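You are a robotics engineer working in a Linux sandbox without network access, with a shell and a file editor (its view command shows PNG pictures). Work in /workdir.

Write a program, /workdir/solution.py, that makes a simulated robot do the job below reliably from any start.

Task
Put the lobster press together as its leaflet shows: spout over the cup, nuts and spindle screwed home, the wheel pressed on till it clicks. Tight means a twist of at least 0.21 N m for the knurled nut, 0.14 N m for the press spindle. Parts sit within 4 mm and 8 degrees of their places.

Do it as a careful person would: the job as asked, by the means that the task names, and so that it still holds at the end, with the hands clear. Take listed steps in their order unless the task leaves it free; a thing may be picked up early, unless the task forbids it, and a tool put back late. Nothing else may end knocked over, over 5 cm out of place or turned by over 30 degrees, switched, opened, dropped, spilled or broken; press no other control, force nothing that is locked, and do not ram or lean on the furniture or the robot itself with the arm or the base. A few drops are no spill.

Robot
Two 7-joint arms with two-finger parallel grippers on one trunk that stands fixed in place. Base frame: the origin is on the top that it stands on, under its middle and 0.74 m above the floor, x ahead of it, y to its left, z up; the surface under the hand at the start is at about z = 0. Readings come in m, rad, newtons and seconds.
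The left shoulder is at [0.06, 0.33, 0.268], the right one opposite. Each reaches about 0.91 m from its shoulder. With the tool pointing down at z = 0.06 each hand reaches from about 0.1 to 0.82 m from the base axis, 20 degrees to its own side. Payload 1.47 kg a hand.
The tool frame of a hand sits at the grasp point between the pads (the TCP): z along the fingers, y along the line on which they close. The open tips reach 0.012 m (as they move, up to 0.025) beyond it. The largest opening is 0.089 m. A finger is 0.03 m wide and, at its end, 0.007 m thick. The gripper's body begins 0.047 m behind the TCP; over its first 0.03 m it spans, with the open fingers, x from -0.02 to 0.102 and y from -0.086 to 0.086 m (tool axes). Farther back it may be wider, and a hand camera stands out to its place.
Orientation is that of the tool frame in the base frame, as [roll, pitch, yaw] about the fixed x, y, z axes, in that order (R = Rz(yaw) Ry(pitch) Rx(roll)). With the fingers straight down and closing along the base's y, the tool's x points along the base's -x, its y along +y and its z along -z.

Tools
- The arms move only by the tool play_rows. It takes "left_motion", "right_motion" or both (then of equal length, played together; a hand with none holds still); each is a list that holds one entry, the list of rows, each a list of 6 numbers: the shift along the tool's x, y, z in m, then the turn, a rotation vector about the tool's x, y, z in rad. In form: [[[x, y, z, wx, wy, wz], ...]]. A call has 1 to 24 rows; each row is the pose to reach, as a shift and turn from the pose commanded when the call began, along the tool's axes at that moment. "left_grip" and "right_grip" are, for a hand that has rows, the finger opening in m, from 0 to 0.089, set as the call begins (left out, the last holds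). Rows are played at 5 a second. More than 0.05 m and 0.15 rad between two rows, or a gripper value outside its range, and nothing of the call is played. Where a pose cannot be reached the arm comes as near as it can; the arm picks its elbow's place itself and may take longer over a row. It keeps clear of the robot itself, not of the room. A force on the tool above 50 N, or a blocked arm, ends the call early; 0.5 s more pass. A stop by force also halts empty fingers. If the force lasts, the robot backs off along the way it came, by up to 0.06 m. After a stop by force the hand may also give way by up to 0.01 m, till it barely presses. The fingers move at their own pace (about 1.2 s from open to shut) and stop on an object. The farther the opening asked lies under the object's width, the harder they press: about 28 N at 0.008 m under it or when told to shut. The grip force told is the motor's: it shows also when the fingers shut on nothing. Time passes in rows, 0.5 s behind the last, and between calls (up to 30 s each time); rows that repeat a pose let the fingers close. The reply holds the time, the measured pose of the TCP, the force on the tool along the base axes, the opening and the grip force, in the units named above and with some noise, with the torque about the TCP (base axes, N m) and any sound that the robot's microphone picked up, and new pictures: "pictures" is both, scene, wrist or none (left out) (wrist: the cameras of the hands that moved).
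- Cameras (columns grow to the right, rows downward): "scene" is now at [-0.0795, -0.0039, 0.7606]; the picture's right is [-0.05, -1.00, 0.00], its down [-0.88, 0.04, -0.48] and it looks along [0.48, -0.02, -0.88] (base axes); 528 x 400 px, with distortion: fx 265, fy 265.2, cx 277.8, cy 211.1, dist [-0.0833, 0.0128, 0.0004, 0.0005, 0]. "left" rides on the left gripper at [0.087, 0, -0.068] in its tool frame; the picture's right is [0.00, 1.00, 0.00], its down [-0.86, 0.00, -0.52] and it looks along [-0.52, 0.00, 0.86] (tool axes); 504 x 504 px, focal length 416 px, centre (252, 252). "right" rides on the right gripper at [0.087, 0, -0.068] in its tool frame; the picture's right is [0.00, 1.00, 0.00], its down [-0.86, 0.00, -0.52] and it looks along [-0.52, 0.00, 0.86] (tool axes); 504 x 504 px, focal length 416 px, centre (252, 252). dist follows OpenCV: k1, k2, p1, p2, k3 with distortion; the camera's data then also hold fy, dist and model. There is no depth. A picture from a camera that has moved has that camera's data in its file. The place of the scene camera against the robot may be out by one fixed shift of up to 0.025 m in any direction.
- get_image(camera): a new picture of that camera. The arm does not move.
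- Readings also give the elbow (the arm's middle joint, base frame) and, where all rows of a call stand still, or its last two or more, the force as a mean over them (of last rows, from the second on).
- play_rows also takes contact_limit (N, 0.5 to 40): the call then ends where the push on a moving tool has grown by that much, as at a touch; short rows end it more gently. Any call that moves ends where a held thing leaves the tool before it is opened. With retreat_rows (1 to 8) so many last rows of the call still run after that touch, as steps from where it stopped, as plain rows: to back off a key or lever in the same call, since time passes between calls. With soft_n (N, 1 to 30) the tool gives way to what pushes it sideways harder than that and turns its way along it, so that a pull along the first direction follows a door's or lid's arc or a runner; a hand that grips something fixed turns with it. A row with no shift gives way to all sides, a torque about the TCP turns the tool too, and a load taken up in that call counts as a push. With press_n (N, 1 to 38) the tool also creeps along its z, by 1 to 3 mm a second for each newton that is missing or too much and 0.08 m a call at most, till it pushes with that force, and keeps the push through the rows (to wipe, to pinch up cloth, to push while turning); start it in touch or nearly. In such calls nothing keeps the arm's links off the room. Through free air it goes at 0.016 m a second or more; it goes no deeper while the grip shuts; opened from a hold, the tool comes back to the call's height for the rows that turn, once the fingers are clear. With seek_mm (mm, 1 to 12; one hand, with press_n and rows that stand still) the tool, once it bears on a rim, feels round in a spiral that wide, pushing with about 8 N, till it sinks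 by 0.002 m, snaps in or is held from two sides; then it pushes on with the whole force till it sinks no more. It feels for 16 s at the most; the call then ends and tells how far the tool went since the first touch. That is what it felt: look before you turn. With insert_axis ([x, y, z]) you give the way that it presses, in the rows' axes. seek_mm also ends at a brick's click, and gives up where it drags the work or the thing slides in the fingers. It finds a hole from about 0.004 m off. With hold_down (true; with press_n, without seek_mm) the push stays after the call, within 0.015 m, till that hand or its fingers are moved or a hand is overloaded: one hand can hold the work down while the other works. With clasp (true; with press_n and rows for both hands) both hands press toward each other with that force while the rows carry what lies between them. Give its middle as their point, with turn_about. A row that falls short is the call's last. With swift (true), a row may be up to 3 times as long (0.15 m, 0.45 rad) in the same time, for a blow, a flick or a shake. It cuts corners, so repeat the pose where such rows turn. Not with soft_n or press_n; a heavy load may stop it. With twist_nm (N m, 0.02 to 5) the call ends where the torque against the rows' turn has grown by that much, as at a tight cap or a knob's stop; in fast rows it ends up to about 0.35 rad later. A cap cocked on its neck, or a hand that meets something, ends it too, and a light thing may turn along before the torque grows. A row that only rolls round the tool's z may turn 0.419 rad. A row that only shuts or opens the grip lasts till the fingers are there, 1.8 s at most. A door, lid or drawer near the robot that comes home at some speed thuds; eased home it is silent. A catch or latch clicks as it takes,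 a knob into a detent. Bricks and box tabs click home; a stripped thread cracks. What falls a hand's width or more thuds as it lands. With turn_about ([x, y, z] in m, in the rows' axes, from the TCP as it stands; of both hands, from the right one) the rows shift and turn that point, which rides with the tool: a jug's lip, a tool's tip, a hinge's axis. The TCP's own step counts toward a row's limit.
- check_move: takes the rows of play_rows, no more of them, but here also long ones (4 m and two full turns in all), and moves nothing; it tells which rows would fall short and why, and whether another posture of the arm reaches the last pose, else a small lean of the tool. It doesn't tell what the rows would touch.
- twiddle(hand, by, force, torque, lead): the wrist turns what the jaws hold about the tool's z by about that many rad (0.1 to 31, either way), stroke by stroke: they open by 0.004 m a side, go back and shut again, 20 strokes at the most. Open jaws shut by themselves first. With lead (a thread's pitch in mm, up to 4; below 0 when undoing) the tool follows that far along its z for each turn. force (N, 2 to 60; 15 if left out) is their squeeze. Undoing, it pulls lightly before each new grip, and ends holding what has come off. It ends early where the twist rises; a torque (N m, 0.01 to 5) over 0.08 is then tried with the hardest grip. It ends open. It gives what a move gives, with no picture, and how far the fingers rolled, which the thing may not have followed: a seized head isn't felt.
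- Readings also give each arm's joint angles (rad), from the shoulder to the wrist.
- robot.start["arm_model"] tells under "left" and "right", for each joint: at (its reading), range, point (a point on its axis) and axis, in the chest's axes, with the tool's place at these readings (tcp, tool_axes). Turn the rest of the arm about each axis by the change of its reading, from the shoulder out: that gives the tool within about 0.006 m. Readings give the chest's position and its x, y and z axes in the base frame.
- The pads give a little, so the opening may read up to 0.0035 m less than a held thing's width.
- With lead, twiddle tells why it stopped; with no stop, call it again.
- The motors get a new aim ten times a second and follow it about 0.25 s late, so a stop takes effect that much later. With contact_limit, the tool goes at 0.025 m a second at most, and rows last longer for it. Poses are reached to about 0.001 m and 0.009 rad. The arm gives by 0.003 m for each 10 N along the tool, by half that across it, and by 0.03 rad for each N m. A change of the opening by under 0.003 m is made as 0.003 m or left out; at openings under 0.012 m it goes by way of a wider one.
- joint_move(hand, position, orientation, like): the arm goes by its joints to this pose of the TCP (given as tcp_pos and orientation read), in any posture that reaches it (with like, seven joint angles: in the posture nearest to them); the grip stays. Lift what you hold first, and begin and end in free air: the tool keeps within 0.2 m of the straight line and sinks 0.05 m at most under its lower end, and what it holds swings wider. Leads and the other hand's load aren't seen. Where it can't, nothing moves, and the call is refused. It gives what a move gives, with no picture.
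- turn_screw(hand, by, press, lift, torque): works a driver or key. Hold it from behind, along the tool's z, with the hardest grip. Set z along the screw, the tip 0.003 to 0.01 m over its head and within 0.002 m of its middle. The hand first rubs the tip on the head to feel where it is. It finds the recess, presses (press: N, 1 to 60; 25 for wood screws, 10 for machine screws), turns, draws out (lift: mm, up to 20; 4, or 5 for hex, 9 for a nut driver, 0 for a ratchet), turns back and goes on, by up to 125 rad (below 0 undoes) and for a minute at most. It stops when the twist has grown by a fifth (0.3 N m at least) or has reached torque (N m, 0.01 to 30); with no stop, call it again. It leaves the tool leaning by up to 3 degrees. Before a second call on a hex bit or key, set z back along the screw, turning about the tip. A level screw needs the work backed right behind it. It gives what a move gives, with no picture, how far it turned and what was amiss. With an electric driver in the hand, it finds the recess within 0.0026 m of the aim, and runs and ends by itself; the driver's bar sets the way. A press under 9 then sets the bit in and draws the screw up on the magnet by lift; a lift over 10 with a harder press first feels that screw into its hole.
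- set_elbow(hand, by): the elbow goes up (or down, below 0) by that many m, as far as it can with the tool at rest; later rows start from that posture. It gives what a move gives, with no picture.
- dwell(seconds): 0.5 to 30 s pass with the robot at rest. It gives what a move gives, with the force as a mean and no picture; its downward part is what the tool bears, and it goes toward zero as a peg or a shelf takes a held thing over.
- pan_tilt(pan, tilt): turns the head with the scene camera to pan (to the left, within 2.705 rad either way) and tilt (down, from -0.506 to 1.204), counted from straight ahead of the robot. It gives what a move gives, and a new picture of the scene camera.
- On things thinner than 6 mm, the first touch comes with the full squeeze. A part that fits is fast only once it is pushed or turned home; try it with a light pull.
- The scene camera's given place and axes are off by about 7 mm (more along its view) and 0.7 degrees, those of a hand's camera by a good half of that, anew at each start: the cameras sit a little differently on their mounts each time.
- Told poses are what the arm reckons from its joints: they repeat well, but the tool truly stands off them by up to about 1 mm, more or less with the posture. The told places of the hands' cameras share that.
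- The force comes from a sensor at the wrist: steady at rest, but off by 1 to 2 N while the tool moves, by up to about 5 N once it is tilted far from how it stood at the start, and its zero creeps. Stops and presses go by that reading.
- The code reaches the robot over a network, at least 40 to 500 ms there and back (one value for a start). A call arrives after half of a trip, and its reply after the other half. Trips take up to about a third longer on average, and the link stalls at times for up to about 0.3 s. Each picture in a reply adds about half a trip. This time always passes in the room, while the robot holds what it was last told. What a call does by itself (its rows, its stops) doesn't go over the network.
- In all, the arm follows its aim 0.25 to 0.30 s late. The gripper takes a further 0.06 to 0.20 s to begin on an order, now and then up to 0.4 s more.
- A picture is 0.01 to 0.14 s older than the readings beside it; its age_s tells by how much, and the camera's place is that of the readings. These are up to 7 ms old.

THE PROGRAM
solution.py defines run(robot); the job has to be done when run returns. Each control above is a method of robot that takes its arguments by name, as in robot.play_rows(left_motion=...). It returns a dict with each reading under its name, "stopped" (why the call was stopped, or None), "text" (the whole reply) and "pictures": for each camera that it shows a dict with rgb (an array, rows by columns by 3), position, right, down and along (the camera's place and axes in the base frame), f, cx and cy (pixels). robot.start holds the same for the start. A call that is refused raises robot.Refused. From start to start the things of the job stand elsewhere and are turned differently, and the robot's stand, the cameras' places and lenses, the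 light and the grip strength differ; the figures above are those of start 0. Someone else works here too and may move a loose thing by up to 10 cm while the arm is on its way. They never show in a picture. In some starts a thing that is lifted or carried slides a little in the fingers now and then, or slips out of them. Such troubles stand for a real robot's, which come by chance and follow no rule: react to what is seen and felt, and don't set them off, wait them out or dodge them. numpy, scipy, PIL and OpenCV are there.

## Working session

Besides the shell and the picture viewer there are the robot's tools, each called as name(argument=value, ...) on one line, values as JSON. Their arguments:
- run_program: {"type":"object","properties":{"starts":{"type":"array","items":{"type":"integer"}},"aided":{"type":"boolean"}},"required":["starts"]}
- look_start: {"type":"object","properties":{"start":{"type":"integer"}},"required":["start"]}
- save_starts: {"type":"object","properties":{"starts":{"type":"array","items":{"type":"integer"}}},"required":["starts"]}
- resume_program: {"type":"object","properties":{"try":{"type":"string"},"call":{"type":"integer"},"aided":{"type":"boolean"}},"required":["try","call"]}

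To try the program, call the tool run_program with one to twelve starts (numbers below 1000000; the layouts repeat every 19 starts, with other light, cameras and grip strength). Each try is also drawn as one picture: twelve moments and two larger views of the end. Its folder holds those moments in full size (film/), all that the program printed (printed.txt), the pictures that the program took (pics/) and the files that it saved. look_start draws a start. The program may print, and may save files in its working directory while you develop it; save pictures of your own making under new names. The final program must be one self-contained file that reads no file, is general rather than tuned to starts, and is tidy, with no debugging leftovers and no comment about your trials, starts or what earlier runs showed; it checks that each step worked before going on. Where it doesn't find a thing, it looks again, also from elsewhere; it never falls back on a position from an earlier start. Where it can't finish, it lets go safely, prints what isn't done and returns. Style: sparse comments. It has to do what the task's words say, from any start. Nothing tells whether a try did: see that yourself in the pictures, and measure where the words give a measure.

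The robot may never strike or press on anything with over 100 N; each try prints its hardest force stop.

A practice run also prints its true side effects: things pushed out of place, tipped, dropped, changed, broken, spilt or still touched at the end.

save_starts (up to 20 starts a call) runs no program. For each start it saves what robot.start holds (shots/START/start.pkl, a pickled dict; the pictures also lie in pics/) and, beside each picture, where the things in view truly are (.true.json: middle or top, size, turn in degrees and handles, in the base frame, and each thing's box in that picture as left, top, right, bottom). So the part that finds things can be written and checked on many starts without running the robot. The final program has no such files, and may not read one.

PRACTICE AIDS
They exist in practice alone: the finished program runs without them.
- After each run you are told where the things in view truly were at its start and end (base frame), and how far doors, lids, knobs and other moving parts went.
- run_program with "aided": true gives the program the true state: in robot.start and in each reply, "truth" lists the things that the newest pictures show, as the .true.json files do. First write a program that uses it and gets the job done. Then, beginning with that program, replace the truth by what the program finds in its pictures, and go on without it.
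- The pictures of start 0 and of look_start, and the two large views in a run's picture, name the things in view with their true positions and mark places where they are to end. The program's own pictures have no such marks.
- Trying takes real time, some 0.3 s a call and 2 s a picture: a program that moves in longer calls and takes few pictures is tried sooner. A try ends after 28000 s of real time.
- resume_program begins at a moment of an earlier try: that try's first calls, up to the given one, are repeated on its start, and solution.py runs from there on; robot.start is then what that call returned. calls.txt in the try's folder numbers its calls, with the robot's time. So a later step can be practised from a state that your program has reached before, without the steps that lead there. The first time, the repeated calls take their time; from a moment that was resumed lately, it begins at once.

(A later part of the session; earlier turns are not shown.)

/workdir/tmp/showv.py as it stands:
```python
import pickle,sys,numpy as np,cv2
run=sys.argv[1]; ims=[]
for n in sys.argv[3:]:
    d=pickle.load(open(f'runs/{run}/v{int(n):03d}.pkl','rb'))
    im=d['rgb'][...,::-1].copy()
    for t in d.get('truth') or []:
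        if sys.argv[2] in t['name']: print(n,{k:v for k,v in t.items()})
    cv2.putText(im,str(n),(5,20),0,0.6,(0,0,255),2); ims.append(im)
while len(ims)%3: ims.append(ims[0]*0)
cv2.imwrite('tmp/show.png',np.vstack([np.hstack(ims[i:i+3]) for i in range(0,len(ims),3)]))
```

View /workdir/tmp/show.png

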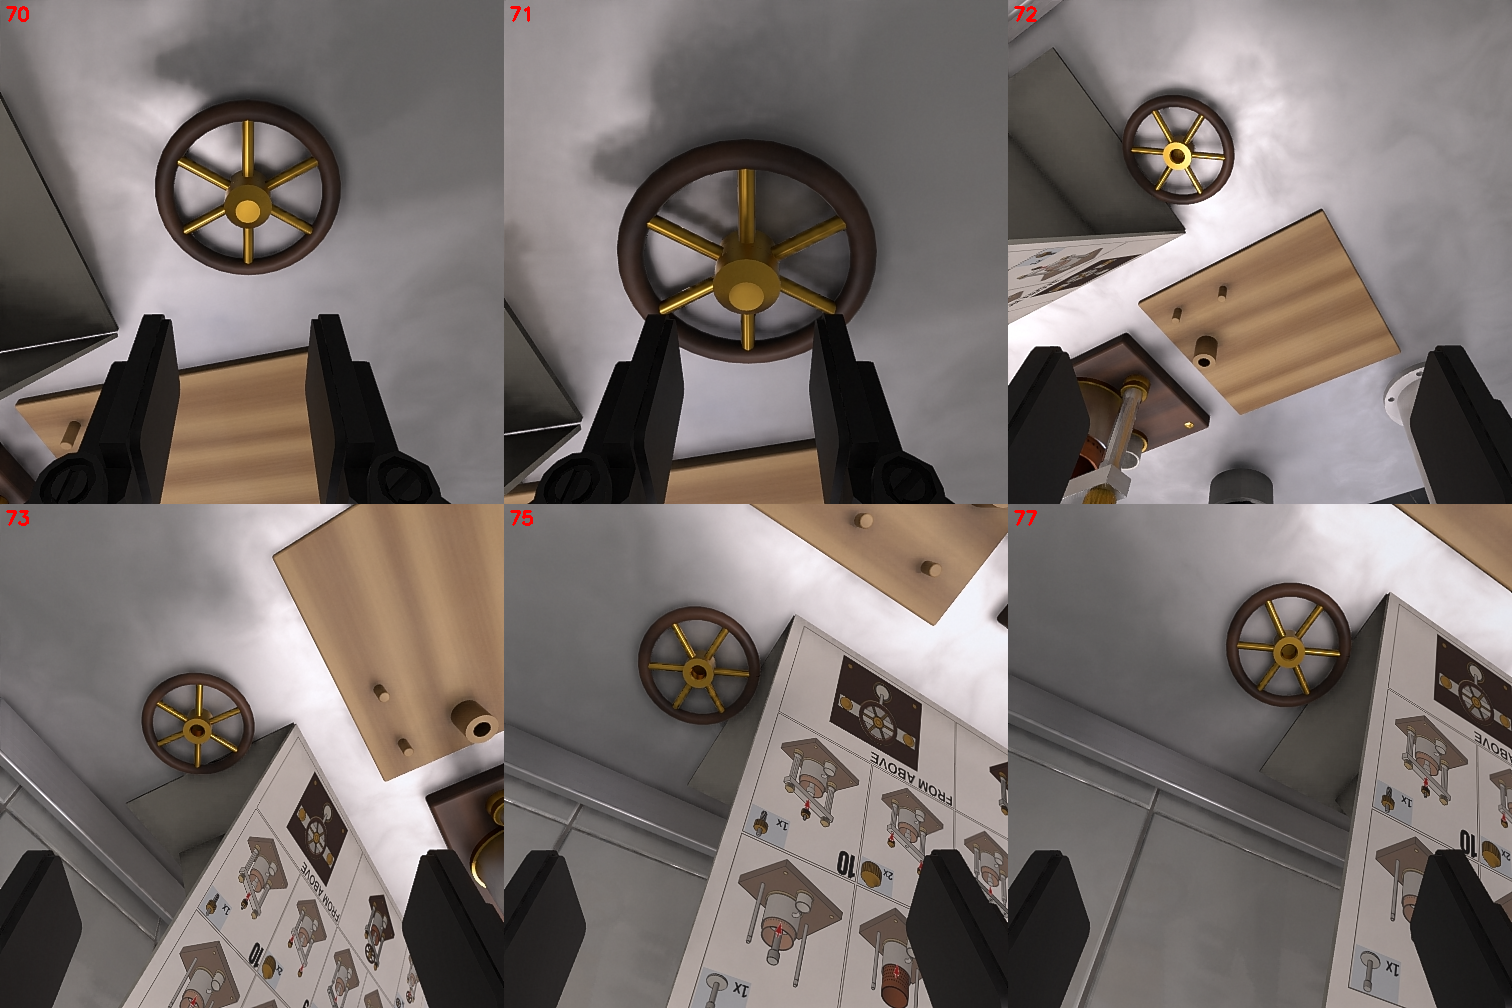

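```bash
cd /workdir && cat src/b_tparts.py src/f_spot.py
```

```text
# ---------------------------------------------------------------- the press (sizes in mm)

def rings(*pairs, x=0.0, y=0.0):
    return [hoop(r, z, x, y) for r, z in pairs]


def vessel(name, foot, rim, height, stuff, step):
    inner, floor = rim - 2.45, (foot - 2.35, 3.8)
    outline = [(0, 0), (foot - 2, 0), (foot, 2), (rim, height), (inner, height), floor, (0, floor[1])]
    return Shape(name, [Lathe(outline, stuff=stuff)], rings(*outline[1 if stuff == "copper" else 2:6]), 0.0, step, (89, 180))


def make_base():
    solids, lines = [Block((-117.5, -107.5, 0), (61.5, 107.5, 19.9), "dark", rounding=3.6)], []
    for inner, outer, x in ((47.15, 51, 0), (21.4, 25.2, -82)):
        solids.append(Lathe([(inner, 20), (outer, 20), (outer, 25.35), (inner, 25.35)], (x, 0, 0), "brass"))
        lines += rings((inner, 25.35), (outer, 25.35), x=x)
    for side in (-1, 1):
        solids.append(Lathe([(0, 20), (4.75, 20), (4.75, 166.8), (3.8, 167.8), (0, 167.8)], (0, 80 * side, 0)))
        lines += rings((4, 167.8), y=80 * side) + rings((5.6, 20.3), x=-98, y=88 * side)
    return Shape("base", solids, lines, math.tau, 3)


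def make_board():
    plate = Block((-109.5, -114.5, 0), (109.5, 114.5, 8), "wood")
    holder = Lathe([(6.5, 8), (12.5, 8), (12.5, 37), (6.5, 37)], (22, 80, 0), "wood")
    pegs = [Lathe([(0, 8), (4.5, 8), (4.5, 24), (0, 24)], (80, y, 0), "wood") for y in (20, 80)]
    return Shape("board", [plate, holder, *pegs], plate.lines() + rings((6.5, 37), (12.5, 37), x=22, y=80), math.tau, 4)


def make_leaflet():
    sheet = Block((0, -210, 0), (1, 210, 297), "paper", Pose(R=rot([0, 0.468, 0])))
    flap = Block((0, -210, 0), (193, 210, 1), "paper")
    return Shape("leaflet", [sheet, flap], [sheet.lines()[i] for i in (1, 2, 6, 9)], math.tau, 8)


def make_bridge():
    bar = Block((-97.6, -14.7, 0), (97.6, 14.7, 17.7))
    holes = (-80, 5.85), (0, 6.75), (80, 5.85)
    bores = [Lathe([(0, -2), (r, -2), (r, 20), (0, 20)], (x, 0, 0), hole=True) for x, r in holes]
    lines = bar.lines() + [line for x, r in holes for line in rings((r, 17.7), (r, 0), x=x)]
    return Shape("bridge", [bar, *bores], lines, math.pi, 2.5, (90,), lambda points: np.abs(points[:, 1]) < 0.014)


def make_wheel():
    hub = Lathe([(0, 0), (11.9, 0), (11.9, 22), (6, 27), (0, 27)], stuff="brass")
    spokes = [Tube([heading(a) * r + UP * 8.8 for r in (12, 39.5)], 2.5, "brass") for a in np.arange(6) * math.pi / 3]
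    rim = Torus(43.9, 8.8, 4.7, "dark")
    return Shape("wheel", [rim, hub, *spokes], rings((11.9, 22), (11.9, 0)), math.pi / 3, 2.5, (160,))


BASE, BOARD, LEAFLET, BRIDGE, WHEEL = make_base(), make_board(), make_leaflet(), make_bridge(), make_wheel()
CUP = vessel("cup", 20.05, 21.3, 30.8, "steel", 2)
POT_BODY = vessel("pot", 45.85, 45.85, 65.7, "steel", 3)
SPOUT = Shape("spout", [Tube([(47, 0, 42.3), (63, 0, 47), (74.1, 0, 43)], 4.3)],
              [Pose((74.1, 0, 43), rot([0, 1.92, 0]))(hoop(4.3, 0))], math.tau)
POT = Shape("pot", POT_BODY.solids + SPOUT.solids, [line / MM for line in POT_BODY.lines + SPOUT.lines],
            math.tau, 3, POT_BODY.tips)
BASKET = vessel("basket", 41, 41, 81.8, "copper", 3)
RAM = Shape("ram", [Lathe([(0, 0), (35.3, 0), (36.3, 1), (36.3, 6), (8.9, 10), (8.9, 79), (14, 79), (14, 95.7),
                           (12.5, 97.2), (0, 97.2)])],
            rings((36.3, 0.7), (36.3, 6), (14, 79), (12.5, 97.2)), step=2.5, tips=(104, 180))
FOOT = Shape("foot", [Lathe([(6.5, 0), (15, 0), (15.8, 1), (15.8, 17), (15, 18), (6.6, 18), (5.6, 17), (5.6, 1)],
                            stuff="brass")],
             rings((15, 18), (6.6, 18), (15.8, 17), (15.8, 1), (15, 0), (6.6, 0)), step=1.5, tips=(90,))
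COLUMN = Shape("column", [Lathe([(6.6, 0), (11.5, 0), (11.5, 6), (10.5, 7), (10.5, 93), (11.5, 94), (11.5, 99.8),
                                 (6.6, 99.8), (5.5, 98.6), (5.5, 1.2)])],
               rings((11.5, 0), (11.5, 99.8), (6.6, 0), (6.6, 99.8), (5.5, 98.6), (5.5, 1.2)), tips=(90,))
NUT = Shape("nut", [Lathe([(5.2, 0), (11.2, 0), (14.4, 2.9), (14.4, 16), (9.5, 20), (5, 24), (0, 25), (0, 14), (5.2, 14)],
                          stuff="brass")], rings((14.4, 2.9), (14.4, 16), (5.2, 0)), step=1.5, tips=(90, 140),
            telltale=lambda points: (norm(points[:, :2]) < 0.006) & (points[:, 2] < 0.001))
SPINDLE = Shape("spindle", [Lathe([(0, 0), (4.2, 0), (5.9, 3), (5.9, 28.2), (0, 28.2)]),
                            Lathe([(0, 28.2), (13.7, 28.2), (13.7, 42.4), (0, 42.4)], stuff="brass"),
                            Lathe([(0, 42.4), (4.85, 42.4), (4.85, 56.7), (3.7, 57.7), (0, 57.7)])],
                rings((4.2, 0), (13.7, 28.2), (13.7, 42.4), (3.7, 57.7)), step=1.5, tips=(74, 90, 122, 180))
KIT = {BASKET: 1, WHEEL: 1, POT: 1, BRIDGE: 1, RAM: 1, COLUMN: 2, SPINDLE: 1, FOOT: 2, NUT: 2, CUP: 1}


# ---------------------------------------------------------------- telling parts in pictures

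LYING_STILL = vec(0.004, 0.004, 0.0007, 0.002, 0.002, 0.05)
PROPPED = vec(0.004, 0.004, 0.004, 0.15, 0.15, 0.08)
SMALL_BRASS = (FOOT, NUT, SPINDLE)
# Flipped about this height (mm), a part looks much the same.
WAISTS = {NUT: 9.5, SPINDLE: 35.3, CUP: 15.4, POT: 32.8, BASKET: 41, WHEEL: 8.8}


def coloured_right(view, thing):
    seen = view.shows(thing.dots) & ~thing.hides(thing.dots, view.pose.p)
    stuffs = thing.shape.stuffs
    stuff = next(s for s in ("brass", "copper", "wood", "steel") if s in stuffs)
    u, v = view.project(thing.dots[seen & (stuffs == stuff)]).round().astype(int).T
    if len(u) < 3:
        return False
    yellow, red = view.yellow[v, u], view.red[v, u]
    brass, copper = np.mean(yellow - red > 0.2), np.mean((red > 0.33) & (red > 0.7 * yellow))
    return {"brass": brass > 0.25, "copper": copper > 0.3, "wood": np.mean(yellow > 0.15) > 0.5,
            "steel": brass < 0.4 and copper < 0.5}[stuff]


def parallax(views, point):
    ways = [point - view.pose.p for view in views]
    return max((angle(a, b) for a in ways for b in ways), default=0.0)


def convincing(thing):
    return thing.score > (0.52 if thing.shape in (COLUMN, WHEEL, SPINDLE, POT) else 0.58)


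def askew(thing):
    """Whether it stands at an angle at which only something else can keep it."""
    return min(abs(math.radians(tip) - thing.tilt) for tip in (0, *thing.shape.tips)) > 0.25


def with_spout(views, pose, covers=()):
    """The pot, turned about its axis to where the views show the spout; in doubt, turned little."""
    body, step = Thing(POT_BODY, pose), 0.07 * min(norm(view.pose.p - pose.p) for view in views)
    turns = np.arange(-math.pi, math.pi, step)
    turned = [pose @ Pose(R=yaw_rot(a)) for a in turns]
    traces = ([Trace(view, SPOUT, p, 2, [body, *covers]) for view in views] for p in turned)
    support = [sum(t.weight @ (t.support(p) - 0.3) for t in some) for some, p in zip(traces, turned)]
    return Thing(POT, turned[np.argmax(support + 3 * np.exp(-np.abs(turns) / 0.4))])


def flipped(thing):
    waist = WAISTS[thing.shape] * MM if thing.shape in WAISTS else thing.shape.middle[2]
    return Thing(thing.shape, thing.pose @ Pose(2 * waist * UP, np.diag([1.0, -1, -1])), thing.score)


def mouth_votes(views, thing, covers):
    """For the basket, whose inside is the deeper red: above zero if its mouth shows at the expected end, else below."""
    votes, disc = 0.0, np.vstack([hoop(r, 0)[::6] for r in (12, 20, 28, 33)]) * MM
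    ends = ((1, flipped(thing).pose), (-1, thing.pose)) if thing.shape is BASKET else ()
    for view, (sign, end) in itertools.product(views, ends):
        points = end(disc)
        seen = view.shows(points) & (angle(-end.axis, view.pose.p - end.p) < 1.15)
        for cover in covers:
            seen[seen] = ~cover.hides(points[seen], view.pose.p)
        if seen.mean() > 0.4:
            votes += sign * (np.median(sample(view.red, view.project(points[seen])[None])) - 0.65)
    return votes


class Spotter:
    """Finds the missing parts in the pictures that it is given. One seen from a single side is only a suspect."""

    def __init__(self, world):
        self.world, self.views, self.suspects = world, [], []

    def unexplained(self, view, without_arms):
        """The pixels that no known thing accounts for."""
        lens = copy.copy(view)
        lens.free = view.free.copy()
        for centre, radius in zip(view.robot.centres[0], view.robot.radii) if without_arms else ():
            lens.blank(centre + hoop(radius, 0) @ swing(UP, unit(centre - view.pose.p)).T, 2)
        for thing in self.world.things():
            if thing.shape in (BASE, BOARD):
                points = thing.pose(thing.shape.edges(thing.pose.local(view.pose.p))[0])
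                for u, v in view.project(points[view.shows(points)]).round().astype(int).tolist():
                    cv2.circle(lens.free, (u, v), 3, 0, -1)
            else:
                for skin in thing.shape.skins:
                    lens.blank(thing.pose(skin), 2)
        return lens.free

    def witnesses(self, thing):
        """The views that show the thing best."""
        rated = []
        for view in self.views:
            seen, distance = view.shows(thing.dots), norm(thing.middle - view.pose.p)
            if seen.mean() > 0.3 and distance < 0.7:
                for cover in [view.robot, *self.world.things()]:
                    seen[seen] = ~cover.hides(thing.dots[seen], view.pose.p)
                if seen.mean() > (0.3 if thing.shape is BOARD else 0.5):
                    rated.append((seen.mean() / distance, view))
        views = []
        for _, view in sorted(rated, key=lambda r: -r[0]):
            if all(parallax([view, other], thing.middle) > 0.08 for other in views):
                views.append(view)
        return views[:4]

    def overlap(self, thing, but=None):
        """How deep the thing reaches into the bench or into anything known; below zero if it floats."""
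        near = [t for t in self.world.things(but) if norm(t.middle - thing.middle) < t.shape.size + thing.shape.size]
        twins = [0.01 for t in near if t.shape in KIT and norm(t.middle - thing.middle) < 0.02]
        return max([-thing.dots[:, 2].min(), *(-t.distance(thing.dots).min() for t in near), *twins])

    def laid_flat(self, thing):
        """The resting pose that is nearest to the thing's."""
        shape, pose = thing.shape, thing.pose
        tip = min((0, *shape.tips), key=lambda t: abs(math.radians(t) - thing.tilt))
        aside = unit(pose.axis * [1, 1, 0] + 1e-9)
        R = swing(pose.axis, math.cos(math.radians(tip)) * UP + math.sin(math.radians(tip)) * aside) @ pose.R
        pose = Pose(thing.middle - R @ shape.middle, R)
        floor = 0.0 if shape is BOARD else np.nan_to_num(self.world.floor(thing.middle[None]))[0]
        return pose.raised(floor - pose(shape.skin)[:, 2].min())

    def refine(self, views, thing, width, but=None):
        """The best pose near the given one: lying flat or, if that tells clearly more, propped on something."""
        covers, shape = self.world.things(but), thing.shape
        flat = fit(views, shape, self.laid_flat(thing), LYING_STILL, width, covers)
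        level = np.ptp(np.nan_to_num(self.world.floor(flat.dots))) < 0.001
        alone = shape is COLUMN and flat.tilt < 0.1 or all(t.distance(flat.dots + 0.006 * UP).min() > 0.002 for t in covers)
        if shape is BOARD or level and alone and flat.score > 0.64:
            return flat
        starts = [flat.pose, thing.pose]
        if shape.size < 0.04:
            starts += [flat.pose.turned(rot(0.45 * heading(a)), flat.middle).raised(0.004) for a in np.arange(6) * 1.05]
        propped = [fit(views, shape, pose, PROPPED, width, covers) for pose in starts]
        propped = max(propped, key=lambda t: t.evidence - 5000 * max(0, abs(self.overlap(t, but) + 0.001) - 0.003))
        plausible = -0.0045 < self.overlap(propped, but) < 0.0025 and propped.score > flat.score + 0.05 and propped.evidence > flat.evidence
        return propped if plausible or self.overlap(flat, but) > 0.002 else flat

    def hunches(self, view, shape, tips, centre, reach, free, count):
        """Poses that one view speaks for."""
        model = POT_BODY if shape is POT else shape
        slack = 3 if shape in (BRIDGE, BOARD) or len(tips) > 1 and shape not in SMALL_BRASS else 2
        pixel = norm(centre - view.pose.p) / view.f
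        brass = cv2.blur(((view.yellow - view.red > 0.2) * free).astype(np.float32), (int(0.03 / pixel),) * 2)

        def floor(points):
            height = self.world.floor(points) * (shape is not BOARD)
            if shape in SMALL_BRASS:
                share = sample(brass, view.project(points + UP * (np.nan_to_num(height)[:, None] + 0.02))[None])[0]
                height[share < 0.1] = np.nan
            return height

        for hunch in sweep(view, model, model.rests(tips, 3 * slack * pixel), centre, reach, free, slack, count, floor):
            if hunch.score > 0.17 and coloured_right(view, hunch) and self.overlap(hunch) < 0.009:
                loose = PROPPED if shape in (WHEEL, BRIDGE) or askew(hunch) else LYING_STILL
                found = fit([view], model, hunch.pose, loose, 4, [view.robot, *self.world.things()])
                edge_on = shape in (POT, CUP, RAM) and abs(unit(view.pose.p - found.middle) @ found.pose.axis) < 0.12
                if found.score > 0.45 and found.seen > 0.4 and not edge_on:
                    yield Thing(shape, found.pose, found.score)

    def identify(self, view, hunch, free):
        """The best of all the readings of what lies there, judged in every view that shows it."""
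        def merit(thing):
            return thing.evidence + 0.25 * abs(thing.evidence) * (thing.tilt < 0.7 and thing.shape not in SMALL_BRASS)

        views, covers = self.witnesses(hunch) or [view], self.world.things()
        rivals, place = [hunch], view.at_height(view.project(hunch.middle), 0.02)
        if hunch.shape is POT:
            rivals = [with_spout(views, fit(views, POT_BODY, hunch.pose, PROPPED if askew(hunch) else LYING_STILL, 7, covers).pose)]
        for shape in SMALL_BRASS if hunch.shape in SMALL_BRASS else ():
            for tip in (0, *shape.tips):
                rivals += self.hunches(view, shape, [tip], place, 0.025, free, 1)
        found = sorted((fit(views, r.shape, self.laid_flat(r), LYING_STILL, 7, covers) for r in rivals), key=merit)
        best = max((self.refine(views, t, 6) for t in found[-3:] + rivals[:askew(hunch)]), key=merit)
        votes = mouth_votes(views, best, covers)
        if votes < 0 or not votes and best.shape in WAISTS and (best.tilt > 0.7 or best.score < 0.64):
            twin = self.refine(views, with_spout(views, flipped(best).pose) if best.shape is POT else flipped(best), 6)
            best = twin if votes else max(best, twin, key=merit)
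        best.backers = [v for v, score in zip(views, best.scores) if score > 0.5]
        return best

    def wanted(self, shape):
        return self.world.board is None if shape is BOARD else self.world.missing(shape) > 0

    def study(self, view, upset):
        """Looks for everything that is missing; `upset` tells for some shapes how far they may be tipped."""
        centre = view.at_height(view.centre - [0, 30], 0)
        for shape in filter(self.wanted, (BOARD, *KIT)):
            free, tried = self.unexplained(view, shape in upset and shape not in SMALL_BRASS), []
            tips = (0, *shape.tips) if shape in SMALL_BRASS else (0, *upset.get(shape, ()))
            earlier = [s for s in self.suspects if s.shape is shape and view in self.witnesses(s)]
            self.suspects = [s for s in self.suspects if s not in earlier]
            for hunch in itertools.chain(earlier, self.hunches(view, shape, tips, centre, 0.3, free, 8 if shape in upset else 4)):
                if not self.wanted(shape) or self.overlap(hunch) > 0.009 or any(norm(hunch.middle - p) < 0.025 for p in tried):
                    continue
                found = self.identify(view, hunch, free)
                if not convincing(found) or self.overlap(found) > 0.005 or not self.wanted(found.shape):
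                    continue
                tried.append(found.middle)
                self.suspects = [s for s in self.suspects if s.shape is not found.shape or norm(s.middle - found.middle) > 0.03]
                if parallax(found.backers, found.middle) < 0.22:
                    self.suspects.append(found)
                elif shape is BOARD:
                    self.world.board = found
                else:
                    self.world.loose.append(found)
        self.suspects = [s for s in self.suspects if self.wanted(s.shape) and self.overlap(s) < 0.005]
        view.vote_maps.clear()
```

```bash
cd /workdir && python tmp/showv.py 034_start108 nut 62 63 64 65 66 74 87 88 101 | grep -v 0.168 | cut -c1-200
```

```text
62 {'name': 'knurled nut', 'centre': [0.414, -0.019, 0.012], 'size': [0.029, 0.029, 0.025], 'yaw': 141.0, 'tilt': 134, 'foot_top_z': [-0.009, 0.034]}
63 {'name': 'knurled nut', 'centre': [0.414, -0.019, 0.012], 'size': [0.029, 0.029, 0.025], 'yaw': 141.0, 'tilt': 134, 'foot_top_z': [-0.009, 0.034]}
64 {'name': 'knurled nut', 'centre': [0.414, -0.019, 0.012], 'size': [0.029, 0.029, 0.025], 'yaw': 141.0, 'tilt': 134, 'foot_top_z': [-0.009, 0.034]}
65 {'name': 'knurled nut', 'centre': [0.414, -0.019, 0.012], 'size': [0.029, 0.029, 0.025], 'yaw': 141.0, 'tilt': 134, 'foot_top_z': [-0.009, 0.034]}
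66 {'name': 'knurled nut', 'centre': [0.414, -0.019, 0.012], 'size': [0.029, 0.029, 0.025], 'yaw': 141.0, 'tilt': 134, 'foot_top_z': [-0.009, 0.034]}
74 {'name': 'knurled nut', 'centre': [0.414, -0.019, 0.012], 'size': [0.029, 0.029, 0.025], 'yaw': 141.0, 'tilt': 134, 'foot_top_z': [-0.009, 0.034]}
87 {'name': 'knurled nut', 'centre': [0.414, -0.019, 0.012], 'size': [0.029, 0.029, 0.025], 'yaw': 141.0, 'tilt': 134, 'foot_top_z': [-0.009, 0.034]}
88 {'name': 'knurled nut', 'centre': [0.414, -0.019, 0.012], 'size': [0.029, 0.029, 0.025], 'yaw': 141.0, 'tilt': 134, 'foot_top_z': [-0.009, 0.034]}
101 {'name': 'knurled nut', 'centre': [0.414, -0.019, 0.012], 'size': [0.029, 0.029, 0.025], 'yaw': 141.0, 'tilt': 134, 'foot_top_z': [-0.009, 0.034]}
```

View /workdir/tmp/show.png

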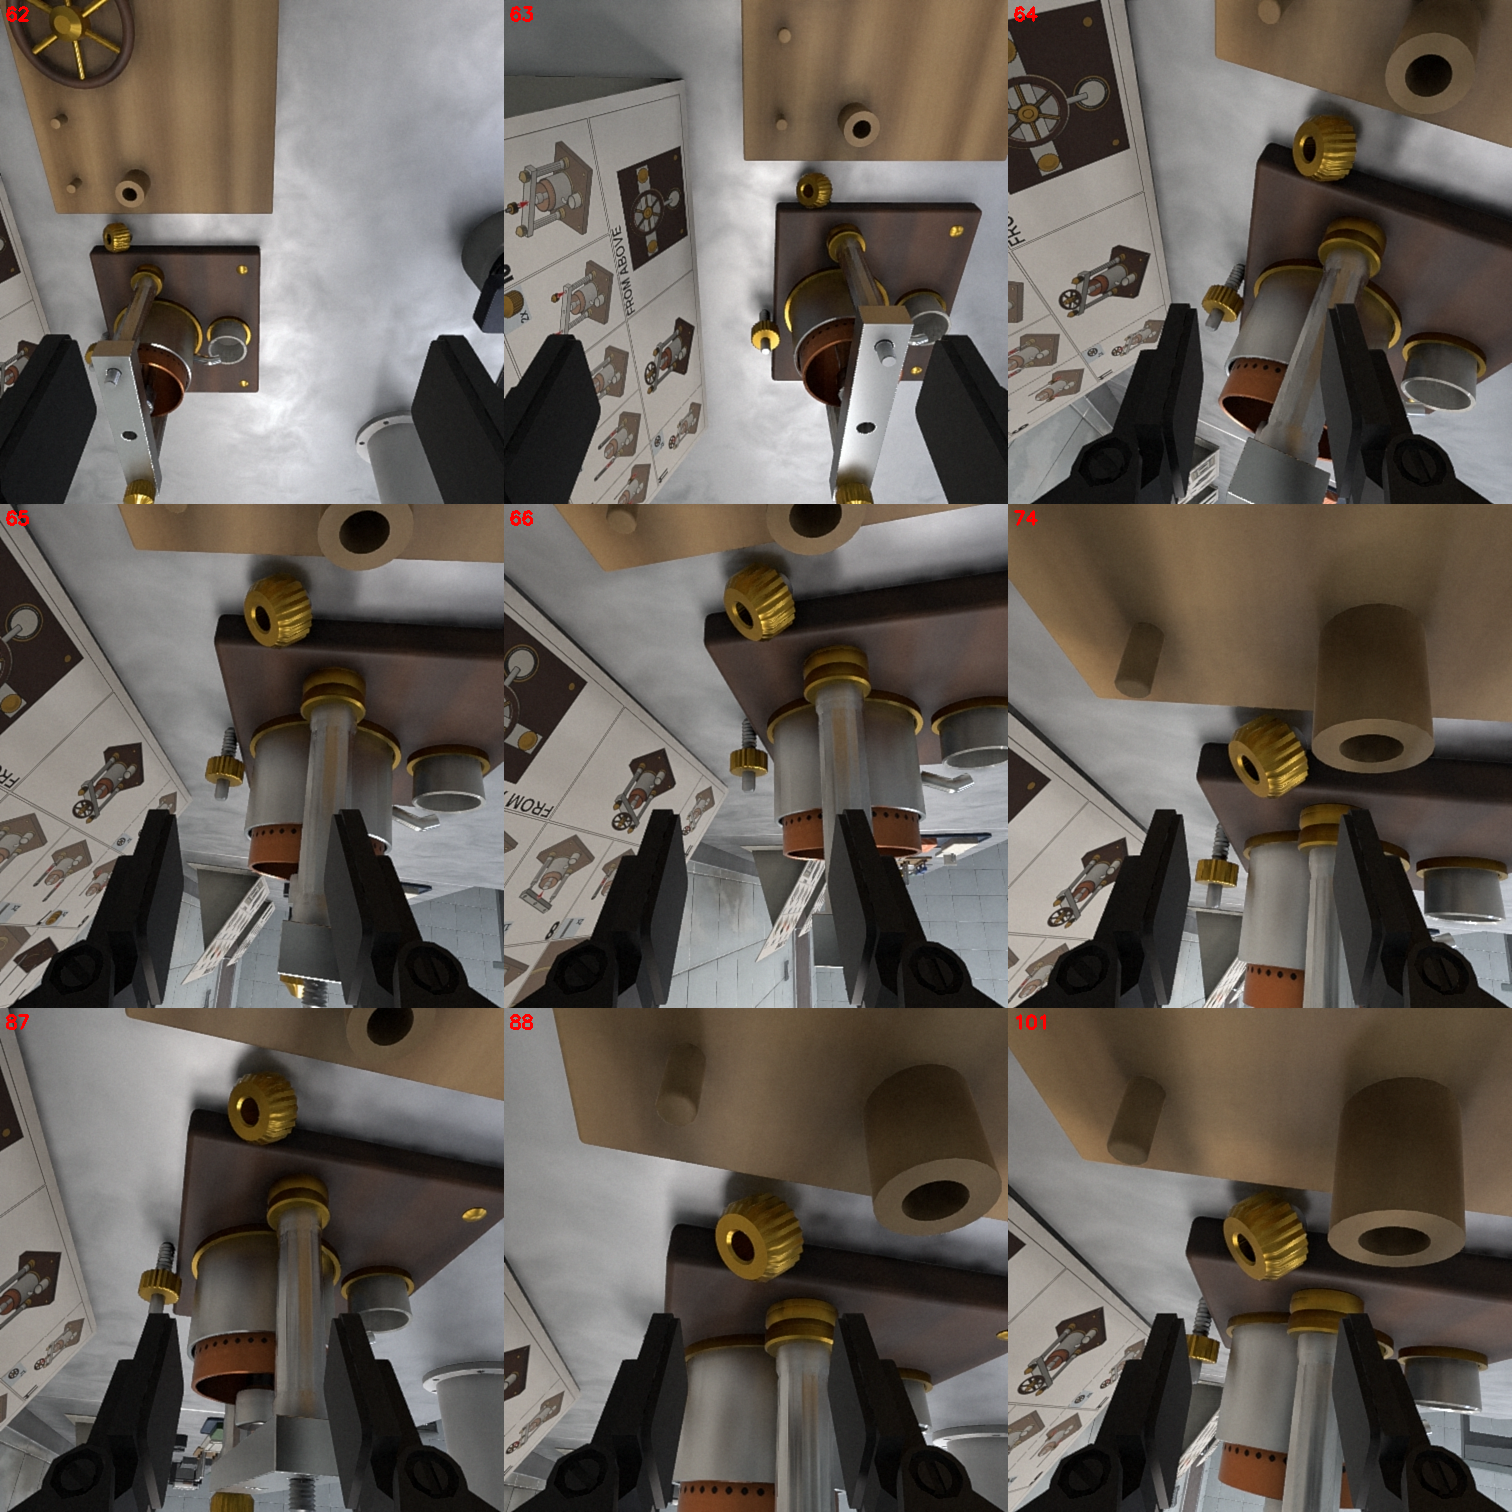

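```bash
cd /workdir && cat src/c_vision.py src/b_shape.py
```

```text
# ---------------------------------------------------------------- pictures

def tip_depth(gap):
    """How far the fingertips stand out beyond the tool point at this opening."""
    return float(np.interp(gap, [0, 0.02, 0.032, 0.05, 0.07, 0.089], [24.5, 25, 24.7, 22.6, 18.6, 12.1])) * MM


def finger_blocks(gap):
    half, tip = gap / 2 / MM, tip_depth(gap) / MM
    sizes = [((-15, half, tip - 42), (15.5, half + 7.8, tip)),
             ((-8, half + 6, tip - 45), (8, half + 13, tip - 10)),
             ((-15, half + 2, tip - 75), (15, half + 21, tip - 39)),
             ((-8, half + 15, tip - 80), (8, half + 45, tip - 46))]
    return [Block(low, high, frame=Pose(R=np.diag([1.0, side, 1.0]))) for side in (-1, 1) for low, high in sizes]


def told_pose(picture):
    return Pose(picture["position"], np.array([picture[k] for k in ("right", "down", "along")]).T)


def sample(image, uv):
    uv = uv.astype(np.float32)
    return cv2.remap(image, uv[..., 0], uv[..., 1], cv2.INTER_CUBIC, borderMode=cv2.BORDER_REPLICATE)


class View:
    """A picture with its camera's pose, its edge field and its colour classes."""

    def __init__(self, picture, pose):
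        self.rgb, self.f, self.pose = np.ascontiguousarray(picture["rgb"]), picture["f"], pose
        self.centre = vec(picture["cx"], picture["cy"]) - 0.5
        self.frame = np.ones(self.rgb.shape[:2], np.uint8)
        if "dist" in picture:
            self.straighten(picture)
        self.frame[:3] = self.frame[-3:] = self.frame[:, :3] = self.frame[:, -3:] = 0
        self.free, self.vote_maps, self.tool, self.gap = self.frame, {}, None, None
        self.analyse()

    def mount_on(self, tool, mount, gap):
        self.tool, self.gap, self.pose, self.free = tool, gap, tool @ mount, self.frame.copy()
        for block in finger_blocks(gap):
            self.blank(tool(block.corners()), 3)

    def straighten(self, picture):
        lens = np.array([[self.f, 0, self.centre[0]], [0, picture.get("fy", self.f), self.centre[1]], [0, 0, 1]])
        self.f, self.centre = self.f * 1.4, self.centre * 1.5
        plain = np.array([[self.f, 0, self.centre[0]], [0, self.f, self.centre[1]], [0, 0, 1]])
        size = tuple(int(1.5 * n) for n in self.rgb.shape[1::-1])
        maps = cv2.initUndistortRectifyMap(lens, np.array(picture["dist"], float), None, plain, size, cv2.CV_32FC1)
        self.rgb = cv2.remap(self.rgb, *maps, cv2.INTER_CUBIC, borderMode=cv2.BORDER_REPLICATE)
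        self.frame = cv2.remap(self.frame, *maps, cv2.INTER_NEAREST)

    def blank(self, points, margin):
        """Leaves out the part of the picture that a convex body covers."""
        ahead = points[self.pose.local(points)[:, 2] > 0.02]
        if len(ahead) > 2:
            hull = cv2.convexHull(self.project(ahead).round().astype(np.int32))
            cv2.fillConvexPoly(self.free, hull, 0)
            cv2.polylines(self.free, [hull], True, 0, 2 * margin)

    def analyse(self):
        image = cv2.GaussianBlur(self.rgb.astype(np.float32), (0, 0), 0.8)
        light = image.mean(2)
        plain = (np.ptp(image, axis=2) < 0.22 * light) & (light > 50) & (light < 235)
        if plain.sum() > 500:
            white = np.median(image[plain] / light[plain, None], 0)
            image = image / white
        red, green, blue = image.transpose(2, 0, 1)
        self.field = np.zeros(light.shape + (2,), np.float32)
        for layer in (light, 0.5 * (red + green) - blue, red - green):
            layer = layer - 0.7 * cv2.GaussianBlur(layer, (0, 0), 4)
            gx, gy = (cv2.Scharr(layer, cv2.CV_32F, *d, scale=1 / 32) for d in ((1, 0), (0, 1)))
            self.field += np.dstack([gx * gx - gy * gy, 2 * gx * gy])
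        self.field /= (cv2.GaussianBlur(light, (0, 0), 10)[..., None] + 60) ** 2
        self.grain = max(0.006, 2.6 * math.sqrt(np.percentile(norm(self.field)[self.free > 0], 35)))
        self.yellow, self.red = np.log((green + 8) / (blue + 8)), np.log((red + 8) / (green + 8))

    def votes(self, slack):
        """For eight edge directions, how much each pixel speaks for such an edge within `slack` pixels."""
        if slack not in self.vote_maps:
            energy = norm(self.field)
            ridge = energy >= 0.75 * cv2.dilate(energy, np.ones((3, 3)))
            disc = cv2.getStructuringElement(cv2.MORPH_ELLIPSE, (2 * slack + 1,) * 2)
            maps = []
            for a in np.arange(8) * math.pi / 4:
                agreement = np.maximum(self.field @ np.float32([math.cos(a), math.sin(a)]) / (energy + 1e-12), 0)
                near = cv2.dilate(ridge * agreement ** 3 * energy / (energy + np.float32(self.grain ** 2)), disc)
                near = cv2.GaussianBlur(near, (0, 0), 0.5 * slack)
                maps.append(near - 0.12 - 0.6 * cv2.blur(near, (41, 41)))
            self.vote_maps[slack] = np.array(maps, np.float32)
        return self.vote_maps[slack]

    def project(self, points):
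        d = self.pose.local(points)
        return self.centre + self.f * d[..., :2] / np.maximum(d[..., 2:], 0.01)

    def ray(self, uv):
        uv = (np.asarray(uv, float) - self.centre) / self.f
        return np.concatenate([uv, np.ones_like(uv[..., :1])], -1) @ self.pose.R.T

    def at_height(self, uv, z):
        way = self.ray(uv)
        return self.pose.p + way * ((z - self.pose.p[2]) / np.minimum(way[..., 2:], -0.05))

    def shows(self, points):
        u, v = np.moveaxis(self.project(points).round().astype(int), -1, 0)
        rows, columns = self.free.shape
        return self.free[np.clip(v, 0, rows - 1), np.clip(u, 0, columns - 1)] > 0


class Trace:
    """A shape's visible edges in one view, with the picture's edges that lie across each."""

    def __init__(self, view, shape, pose, width, others=()):
        points, along = shape.edges(pose.local(view.pose.p))
        self.view, self.total = view, len(points)
        seen = view.shows(pose(points))
        for other in others:
            seen[seen] = ~other.hides(pose(points[seen]), view.pose.p)
        self.points, along = points[seen], along[seen]
        self.uv = view.project(pose(self.points))
        tangent = view.project(pose(self.points + along * 1e-4)) - self.uv
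        self.weight = np.minimum(norm(tangent) / 1e-4 * shape.step / 3, 1.0)
        tangent = unit(tangent)
        self.normal = tangent[:, ::-1] * [-1, 1]
        s = np.arange(-width - 0.5, width + 0.6, 0.5)
        self.offset = self.strength = np.zeros((0, len(s) - 2))
        if not seen.any():
            return
        across = self.uv[:, None] + s[:, None] * self.normal[:, None]
        field = sum(sample(view.field, across + t * tangent[:, None]) for t in (-1.2, 0, 1.2)) / 3
        nx, ny = self.normal.T
        energy = np.maximum(field[..., 0] * (nx * nx - ny * ny)[:, None] + field[..., 1] * (2 * nx * ny)[:, None], 0)
        before, here, after = energy[:, :-2], energy[:, 1:-1], energy[:, 2:]
        peak = (here > before) & (here >= after)
        self.offset = s[1:-1] + 0.25 * peak * (before - after) / np.minimum(before - 2 * here + after, -1e-12)
        halo = 0.2 * (cv2.dilate(here, np.ones((1, 17))) - here)
        self.strength = peak * here / (here + halo + view.grain ** 2)

    def shift(self, pose):
        return np.einsum("ij,ij->i", self.view.project(pose(self.points)) - self.uv, self.normal)

    def pull(self, shift, spread):
        """How far each edge point should move, and how much that counts."""
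        d = self.offset - shift[:, None]
        w = self.strength ** 2 * np.exp(-0.5 * (d / spread) ** 2)
        total = w.sum(1) + 1e-9
        return (w * d).sum(1) / total, self.weight * total / (total + 0.25)

    def support(self, pose):
        d = self.offset - self.shift(pose)[:, None]
        return (self.strength * np.exp(-0.5 * (d / 0.9) ** 2)).max(1, initial=0)


def nudged(pose, about, x):
    """The pose moved by x[:3] and turned by x[3:] about a point."""
    return pose.turned(rot(x[3:]), about).shifted(x[:3])


def settle(traces, slopes, start, spreads):
    """Robust least squares for unknowns with a unit prior, given how each trace shifts with them."""
    x = start.copy()
    for spread in spreads:
        H, g = np.eye(len(x)), -x
        for trace, J in zip(traces, slopes):
            d, w = trace.pull(J @ (x - start), spread)
            w = w * 0.25 / spread ** 2
            H, g = H + (J.T * w) @ J, g + J.T @ (w * d)
        x = x + np.linalg.solve(H, g)
    return x


def fit(views, shape, pose, loose, width=5.0, others=(), frame=np.eye(3), about=None):
    """Lays a shape on the edges in the views; `loose` is the expected error in the frame's six directions."""
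    about = pose(shape.middle) if about is None else about
    basis = np.kron(np.eye(2), frame) * loose
    x = np.zeros(6)
    for spreads in ([0.6 * width, 0.45 * width, 0.3 * width], [0.35 * width, 1.5, 1.2], [1.0, 0.8, 0.8]):
        now = nudged(pose, about, basis @ x)
        traces = [Trace(v, shape, now, math.ceil(2.2 * spreads[0] + 1), others) for v in views]
        probes = [nudged(pose, about, basis @ (x + 0.01 * e)) for e in np.eye(6)]
        slopes = [np.stack([t.shift(p) for p in probes], 1) / 0.01 for t in traces]
        x = settle(traces, slopes, x, np.repeat(spreads, 2))
    thing = Thing(shape, nudged(pose, about, basis @ x))
    weights, supports = np.array([(t.weight.sum(), t.weight @ t.support(thing.pose)) for t in traces]).T
    thing.score, thing.scores = supports.sum() / (weights.sum() + 2), supports / (weights + 2)
    thing.evidence = (supports - 0.45 * weights).sum()
    if shape.telltale:
        marks = np.concatenate([t.support(thing.pose)[shape.telltale(t.points)] for t in traces])
        if len(marks) > 5:
            thing.score = min(thing.score, 0.15 + marks.sum() / (len(marks) + 2))
    thing.seen = sum(len(t.points) for t in traces) / max(1, sum(t.total for t in traces))
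    return thing


def scan(view, votes, pose, edges, shifts):
    """For each shift of the posed edges, how much the votes speak for them."""
    points, along = edges
    _, rows, columns = votes.shape
    tangent = view.project(pose(points + 1e-3 * along)) - view.project(pose(points))
    weight = np.minimum(norm(tangent) / (norm(tangent).max() * 0.7), 1).astype(np.float32)
    layer = np.round(np.arctan2(tangent[:, 0], -tangent[:, 1]) * 8 / math.pi).astype(np.int32) % 8
    x, y, z = (shifts @ view.pose.R).astype(np.float32).T[:, :, None] + view.pose.local(pose(points)).astype(np.float32).T[:, None]
    scale = view.f / np.maximum(z, 0.01)
    u = np.clip(x * scale + float(view.centre[0] + 0.5), 0, columns - 1).astype(np.int32)
    v = np.clip(y * scale + float(view.centre[1] + 0.5), 0, rows - 1).astype(np.int32)
    return votes.ravel()[(layer * rows + v) * columns + u] @ weight / weight.sum()


def sweep(view, shape, rests, centre, reach, free, slack=2, count=3, floor=None):
    """Slides a shape over the bench in each resting pose; gives the poses with the most edges behind them."""
    votes = view.votes(slack) * free
    cell = 1.1 * slack * norm(view.pose.p - centre) / view.f
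    side = min(40, math.ceil(2 * reach / cell))
    spread = (np.arange(side) - (side - 1) / 2) * cell
    square = np.stack(np.meshgrid(spread, spread, [0.0]), -1).reshape(-1, 3)
    tiles = math.ceil(2 * reach / (side * cell) - 0.01)
    found = []
    for i in np.ndindex(tiles, tiles):
        middle = centre * [1, 1, 0] + vec(*(np.array(i) - (tiles - 1) / 2), 0) * side * cell
        tile = square + UP * (floor(middle + square)[:, None] if floor else 0)
        tile = tile[~np.isnan(tile[:, 2])]
        if not view.shows(middle + tile + rests[0](shape.middle)).any():
            continue
        for rest in rests:
            pose = rest.shifted(middle)
            score = scan(view, votes, pose, shape.sketch(pose.local(view.pose.p)), tile)
            for _ in range(2):
                best = score.argmax()
                found.append((float(score[best]), pose, tile[best]))
                score[norm(tile - tile[best]) < 0.015] = -1
    kept = []
    for score, pose, shift in sorted(found, key=lambda f: -f[0]):
        thing = Thing(shape, pose.shifted(shift), score)
        if all(norm(thing.middle - k.middle) > 0.015 for k in kept):
            kept.append(thing)
        if len(kept) == count:
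            break
    return kept

# ---------------------------------------------------------------- shapes (given in mm)

def spaced(points, step):
    """Evenly spread points on a polyline, and its direction at each."""
    points = np.asarray(points, float)
    along = np.r_[0, np.cumsum(norm(np.diff(points, axis=0)))]
    count = max(2, round(along[-1] / step))
    s = (np.arange(count) + 0.5) * along[-1] / count
    piece = np.searchsorted(along, s) - 1
    direction = unit(points[piece + 1] - points[piece])
    return points[piece] + direction * (s - along[piece])[:, None], direction


def hoop(radius, z, x=0.0, y=0.0):
    a = np.linspace(0, math.tau, 121)
    return np.c_[x + radius * np.cos(a), y + radius * np.sin(a), np.full_like(a, z)]


class Lathe:
    """A body of revolution, from its outline as (radius, height), counterclockwise."""
    CELL = 0.25 * MM

    def __init__(self, outline, at=(0, 0, 0), stuff="steel", hole=False):
        self.outline, self.at = np.array(outline, float) * MM, np.array(at, float) * MM
        self.stuff, self.hole = stuff, hole
        self.low = vec(0, self.outline[:, 1].min() - 4 * MM)
        self.high = self.outline.max(0) + 4 * MM

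    @cached_property
    def table(self):
        grid = np.stack(np.meshgrid(*(np.arange(a, b + self.CELL, self.CELL)
                                      for a, b in zip(self.low, self.high)), indexing="ij"), -1)
        nearest, inside = np.full(grid.shape[:2], 9.0), np.zeros(grid.shape[:2], bool)
        for a, b in zip(self.outline, np.roll(self.outline, -1, 0)):
            if a[0] or b[0]:
                s = np.clip((grid - a) @ (b - a) / ((b - a) @ (b - a)), 0, 1)
                nearest = np.minimum(nearest, norm(grid - a - s[..., None] * (b - a)))
            if a[1] != b[1]:
                s = (grid[..., 1] + 1e-7 - a[1]) / (b[1] - a[1])
                inside ^= (s >= 0) & (s < 1) & (grid[..., 0] < a[0] + s * (b[0] - a[0]))
        return np.where(inside, -nearest, nearest)

    def distance(self, points):
        d = points - self.at
        r, z = np.hypot(d[..., 0], d[..., 1]), d[..., 2]
        rc, zc = np.minimum(r, self.high[0]), np.clip(z, self.low[1], self.high[1])
        near = self.table[(rc / self.CELL + 0.5).astype(int), ((zc - self.low[1]) / self.CELL + 0.5).astype(int)]
        return np.where((r > rc) | (z != zc), np.hypot(near, np.hypot(r - rc, z - zc)), near)

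    def flanks(self):
        for a, b in zip(self.outline, np.roll(self.outline, -1, 0)):
            if a[0] or b[0]:
                yield a, b

    def contour(self, eye, step):
        eye = eye - self.at
        reach, bearing = math.hypot(eye[0], eye[1]), math.atan2(eye[1], eye[0])
        for a, b in self.flanks():
            dr, dz = b - a
            if dz < step * 0.8 or reach < 1e-6 or self.hole:
                continue
            c = (a[0] + dr * (eye[2] - a[1]) / dz) / reach
            if abs(c) < 0.97:
                for sign in (-1, 1):
                    out = heading(bearing + sign * math.acos(c))
                    yield spaced([self.at + out * r + UP * z for r, z in (a, b)], step)

    def skin(self, step):
        for a, b in self.flanks():
            for r, z in np.linspace(a, b, 2 + int(norm(b - a) / step))[:-1]:
                yield spaced(hoop(max(r, 1e-4), z), step)[0] + self.at


class Tube:
    hole = False

    def __init__(self, line, radius, stuff="steel"):
        self.line, self.radius, self.stuff = np.array(line, float) * MM, radius * MM, stuff

    def distance(self, points):
        nearest = 9.0
        for a, b in zip(self.line, self.line[1:]):
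            s = np.clip((points - a) @ (b - a) / ((b - a) @ (b - a)), 0, 1)
            nearest = np.minimum(nearest, norm(points - a - s[..., None] * (b - a)))
        return nearest - self.radius

    def contour(self, eye, step):
        middle, along = spaced(self.line, step)
        aside = unit(np.cross(along, eye - middle)) * self.radius
        return (middle + aside, along), (middle - aside, along)

    def skin(self, step):
        middle, along = spaced(self.line, step)
        aside = unit(np.cross(along, UP + 0.01))
        return [middle + self.radius * d for d in (aside, -aside, np.cross(aside, along), np.cross(along, aside))]


class Torus(Tube):
    def __init__(self, major, z, radius, stuff):
        super().__init__(hoop(major, z), radius, stuff)
        self.major, self.z = major * MM, z * MM

    def distance(self, points):
        return np.hypot(norm(points[..., :2]) - self.major, points[..., 2] - self.z) - self.radius


class Block:
    hole = False

    def __init__(self, low, high, stuff="steel", frame=Pose(), rounding=0.0):
        self.low, self.high = np.array(low, float) * MM, np.array(high, float) * MM
        self.stuff, self.frame, self.rounding = stuff, frame, rounding * MM

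    def distance(self, points):
        d = np.abs(self.frame.local(points) - (self.low + self.high) / 2) - (self.high - self.low) / 2 + self.rounding
        return norm(np.maximum(d, 0)) + np.minimum(d.max(-1), 0) - self.rounding

    def corners(self):
        return self.frame([np.where([i & 1, i & 2, i & 4], self.high - self.rounding, self.low + self.rounding)
                           for i in range(8)])

    def lines(self):
        c = self.corners() / MM
        return [c[[i, i | bit]] for i in range(8) for bit in (1, 2, 4) if not i & bit]

    def contour(self, eye, step):
        for line in self.lines() if self.rounding else ():
            for points, along in Tube(line, self.rounding / MM).contour(eye, step):
                if self.distance(points[len(points) // 2]) > -1e-6:
                    yield points, along

    def skin(self, step):
        grid = np.stack(np.meshgrid(*(np.linspace(a, b, 2 + int((b - a) / step))
                                      for a, b in zip(self.low, self.high))), -1).reshape(-1, 3)
        return [self.frame(grid[(np.isclose(grid, self.low) | np.isclose(grid, self.high)).any(1)])]


class Shape:
    """Solids with the sharp edges that show on them. Turning it by `period` about z changes nothing;
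    tipped about x by any of `tips` (degrees) it also lies still. `telltale` picks the edges that must show."""

    def __init__(self, name, solids, lines, period=0.0, step=2.0, tips=(), telltale=None):
        self.name, self.solids, self.period, self.step = name, solids, period, step * MM
        self.tips, self.telltale = tips, telltale
        self.lines = [np.array(line, float) * MM for line in lines]
        self.creases = [spaced(line, self.step) for line in self.lines]
        self.skins = [np.vstack(list(s.skin(2.5 * self.step))) for s in solids if not s.hole]
        self.skin = np.vstack(self.skins)
        thin = slice(None, None, max(1, len(self.skin) // 160))
        self.dots = self.skin[thin]
        self.stuffs = np.repeat([s.stuff for s in solids if not s.hole], [len(s) for s in self.skins])[thin]
        self.middle = (self.skin.min(0) + self.skin.max(0)) / 2
        if period < 4:
            self.middle[:2] = 0
        self.size = norm(self.skin - self.middle).max()
        self.sketches = {}

    def distance(self, points):
        d = np.min([s.distance(points) for s in self.solids if not s.hole], 0)
        for s in self.solids:
            if s.hole:
                d = np.maximum(d, -s.distance(points))
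        return d

    def resting(self, tip, yaw):
        """The pose in which it lies on a level top, its middle over the origin."""
        R = yaw_rot(yaw) @ rot([math.radians(tip), 0, 0])
        return Pose(-R @ self.middle * [1, 1, 0] - UP * (self.skin @ R[2]).min(), R)

    def rests(self, tips, fineness):
        """Resting poses, turned in steps that move no point by more than `fineness`."""
        poses = []
        for tip in tips:
            period = self.period if tip % 180 == 0 or self.period == math.pi else math.tau
            count = max(1, math.ceil(period * self.size / fineness))
            poses += [self.resting(tip, period * i / count) for i in range(count)]
        return poses

    def hides(self, points, eye):
        """Which points this shape covers, seen from the eye (all in its own frame)."""
        way = unit(eye - points)
        near = np.einsum("ij,ij->i", self.middle - points, way)
        half = np.sqrt(np.maximum(self.size ** 2 - norm(self.middle - points) ** 2 + near ** 2, 0))
        first, last = np.maximum(near - half, 0), np.minimum(near + half, norm(eye - points))
        hidden = np.zeros(len(points), bool)
        open_ = np.flatnonzero(last > first)
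        t = first[open_] + 0.8 * MM
        for _ in range(30):
            if not len(open_):
                break
            d = self.distance(points[open_] + t[:, None] * way[open_])
            hidden[open_[d < -0.3 * MM]] = True
            t = t + np.maximum(d, 1.5 * MM)
            keep = (d >= -0.3 * MM) & (t < last[open_])
            open_, t = open_[keep], t[keep]
        return hidden

    def edges(self, eye):
        """Visible edge points and their directions, in the shape's own frame."""
        pieces = self.creases + [piece for s in self.solids for piece in s.contour(eye, self.step)]
        points, along = (np.vstack(x) for x in zip(*pieces))
        seen = ~self.hides(points, eye)
        return points[seen], along[seen]

    def sketch(self, eye):
        """A few of the edges seen from about this direction."""
        key = tuple(np.round(7 * unit(eye - self.middle)).astype(int))
        if key not in self.sketches:
            points, along = self.edges(self.middle + max(0.4, 3.5 * self.size) * unit(vec(*key) + 0.01))
            some = np.linspace(0, len(points) - 1, min(len(points), 72)).astype(int)
            self.sketches[key] = points[some], along[some]
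        return self.sketches[key]


class Thing:
    def __init__(self, shape, pose, score=0.0):
        self.shape, self.pose, self.score = shape, pose, score
        self.close_views = []

    @property
    def middle(self):
        return self.pose(self.shape.middle)

    @property
    def dots(self):
        return self.pose(self.shape.dots)

    @property
    def tilt(self):
        return angle(self.pose.axis, UP)

    def distance(self, points):
        return self.shape.distance(self.pose.local(points))

    def hides(self, points, eye):
        return self.shape.hides(self.pose.local(points), self.pose.local(eye))
```

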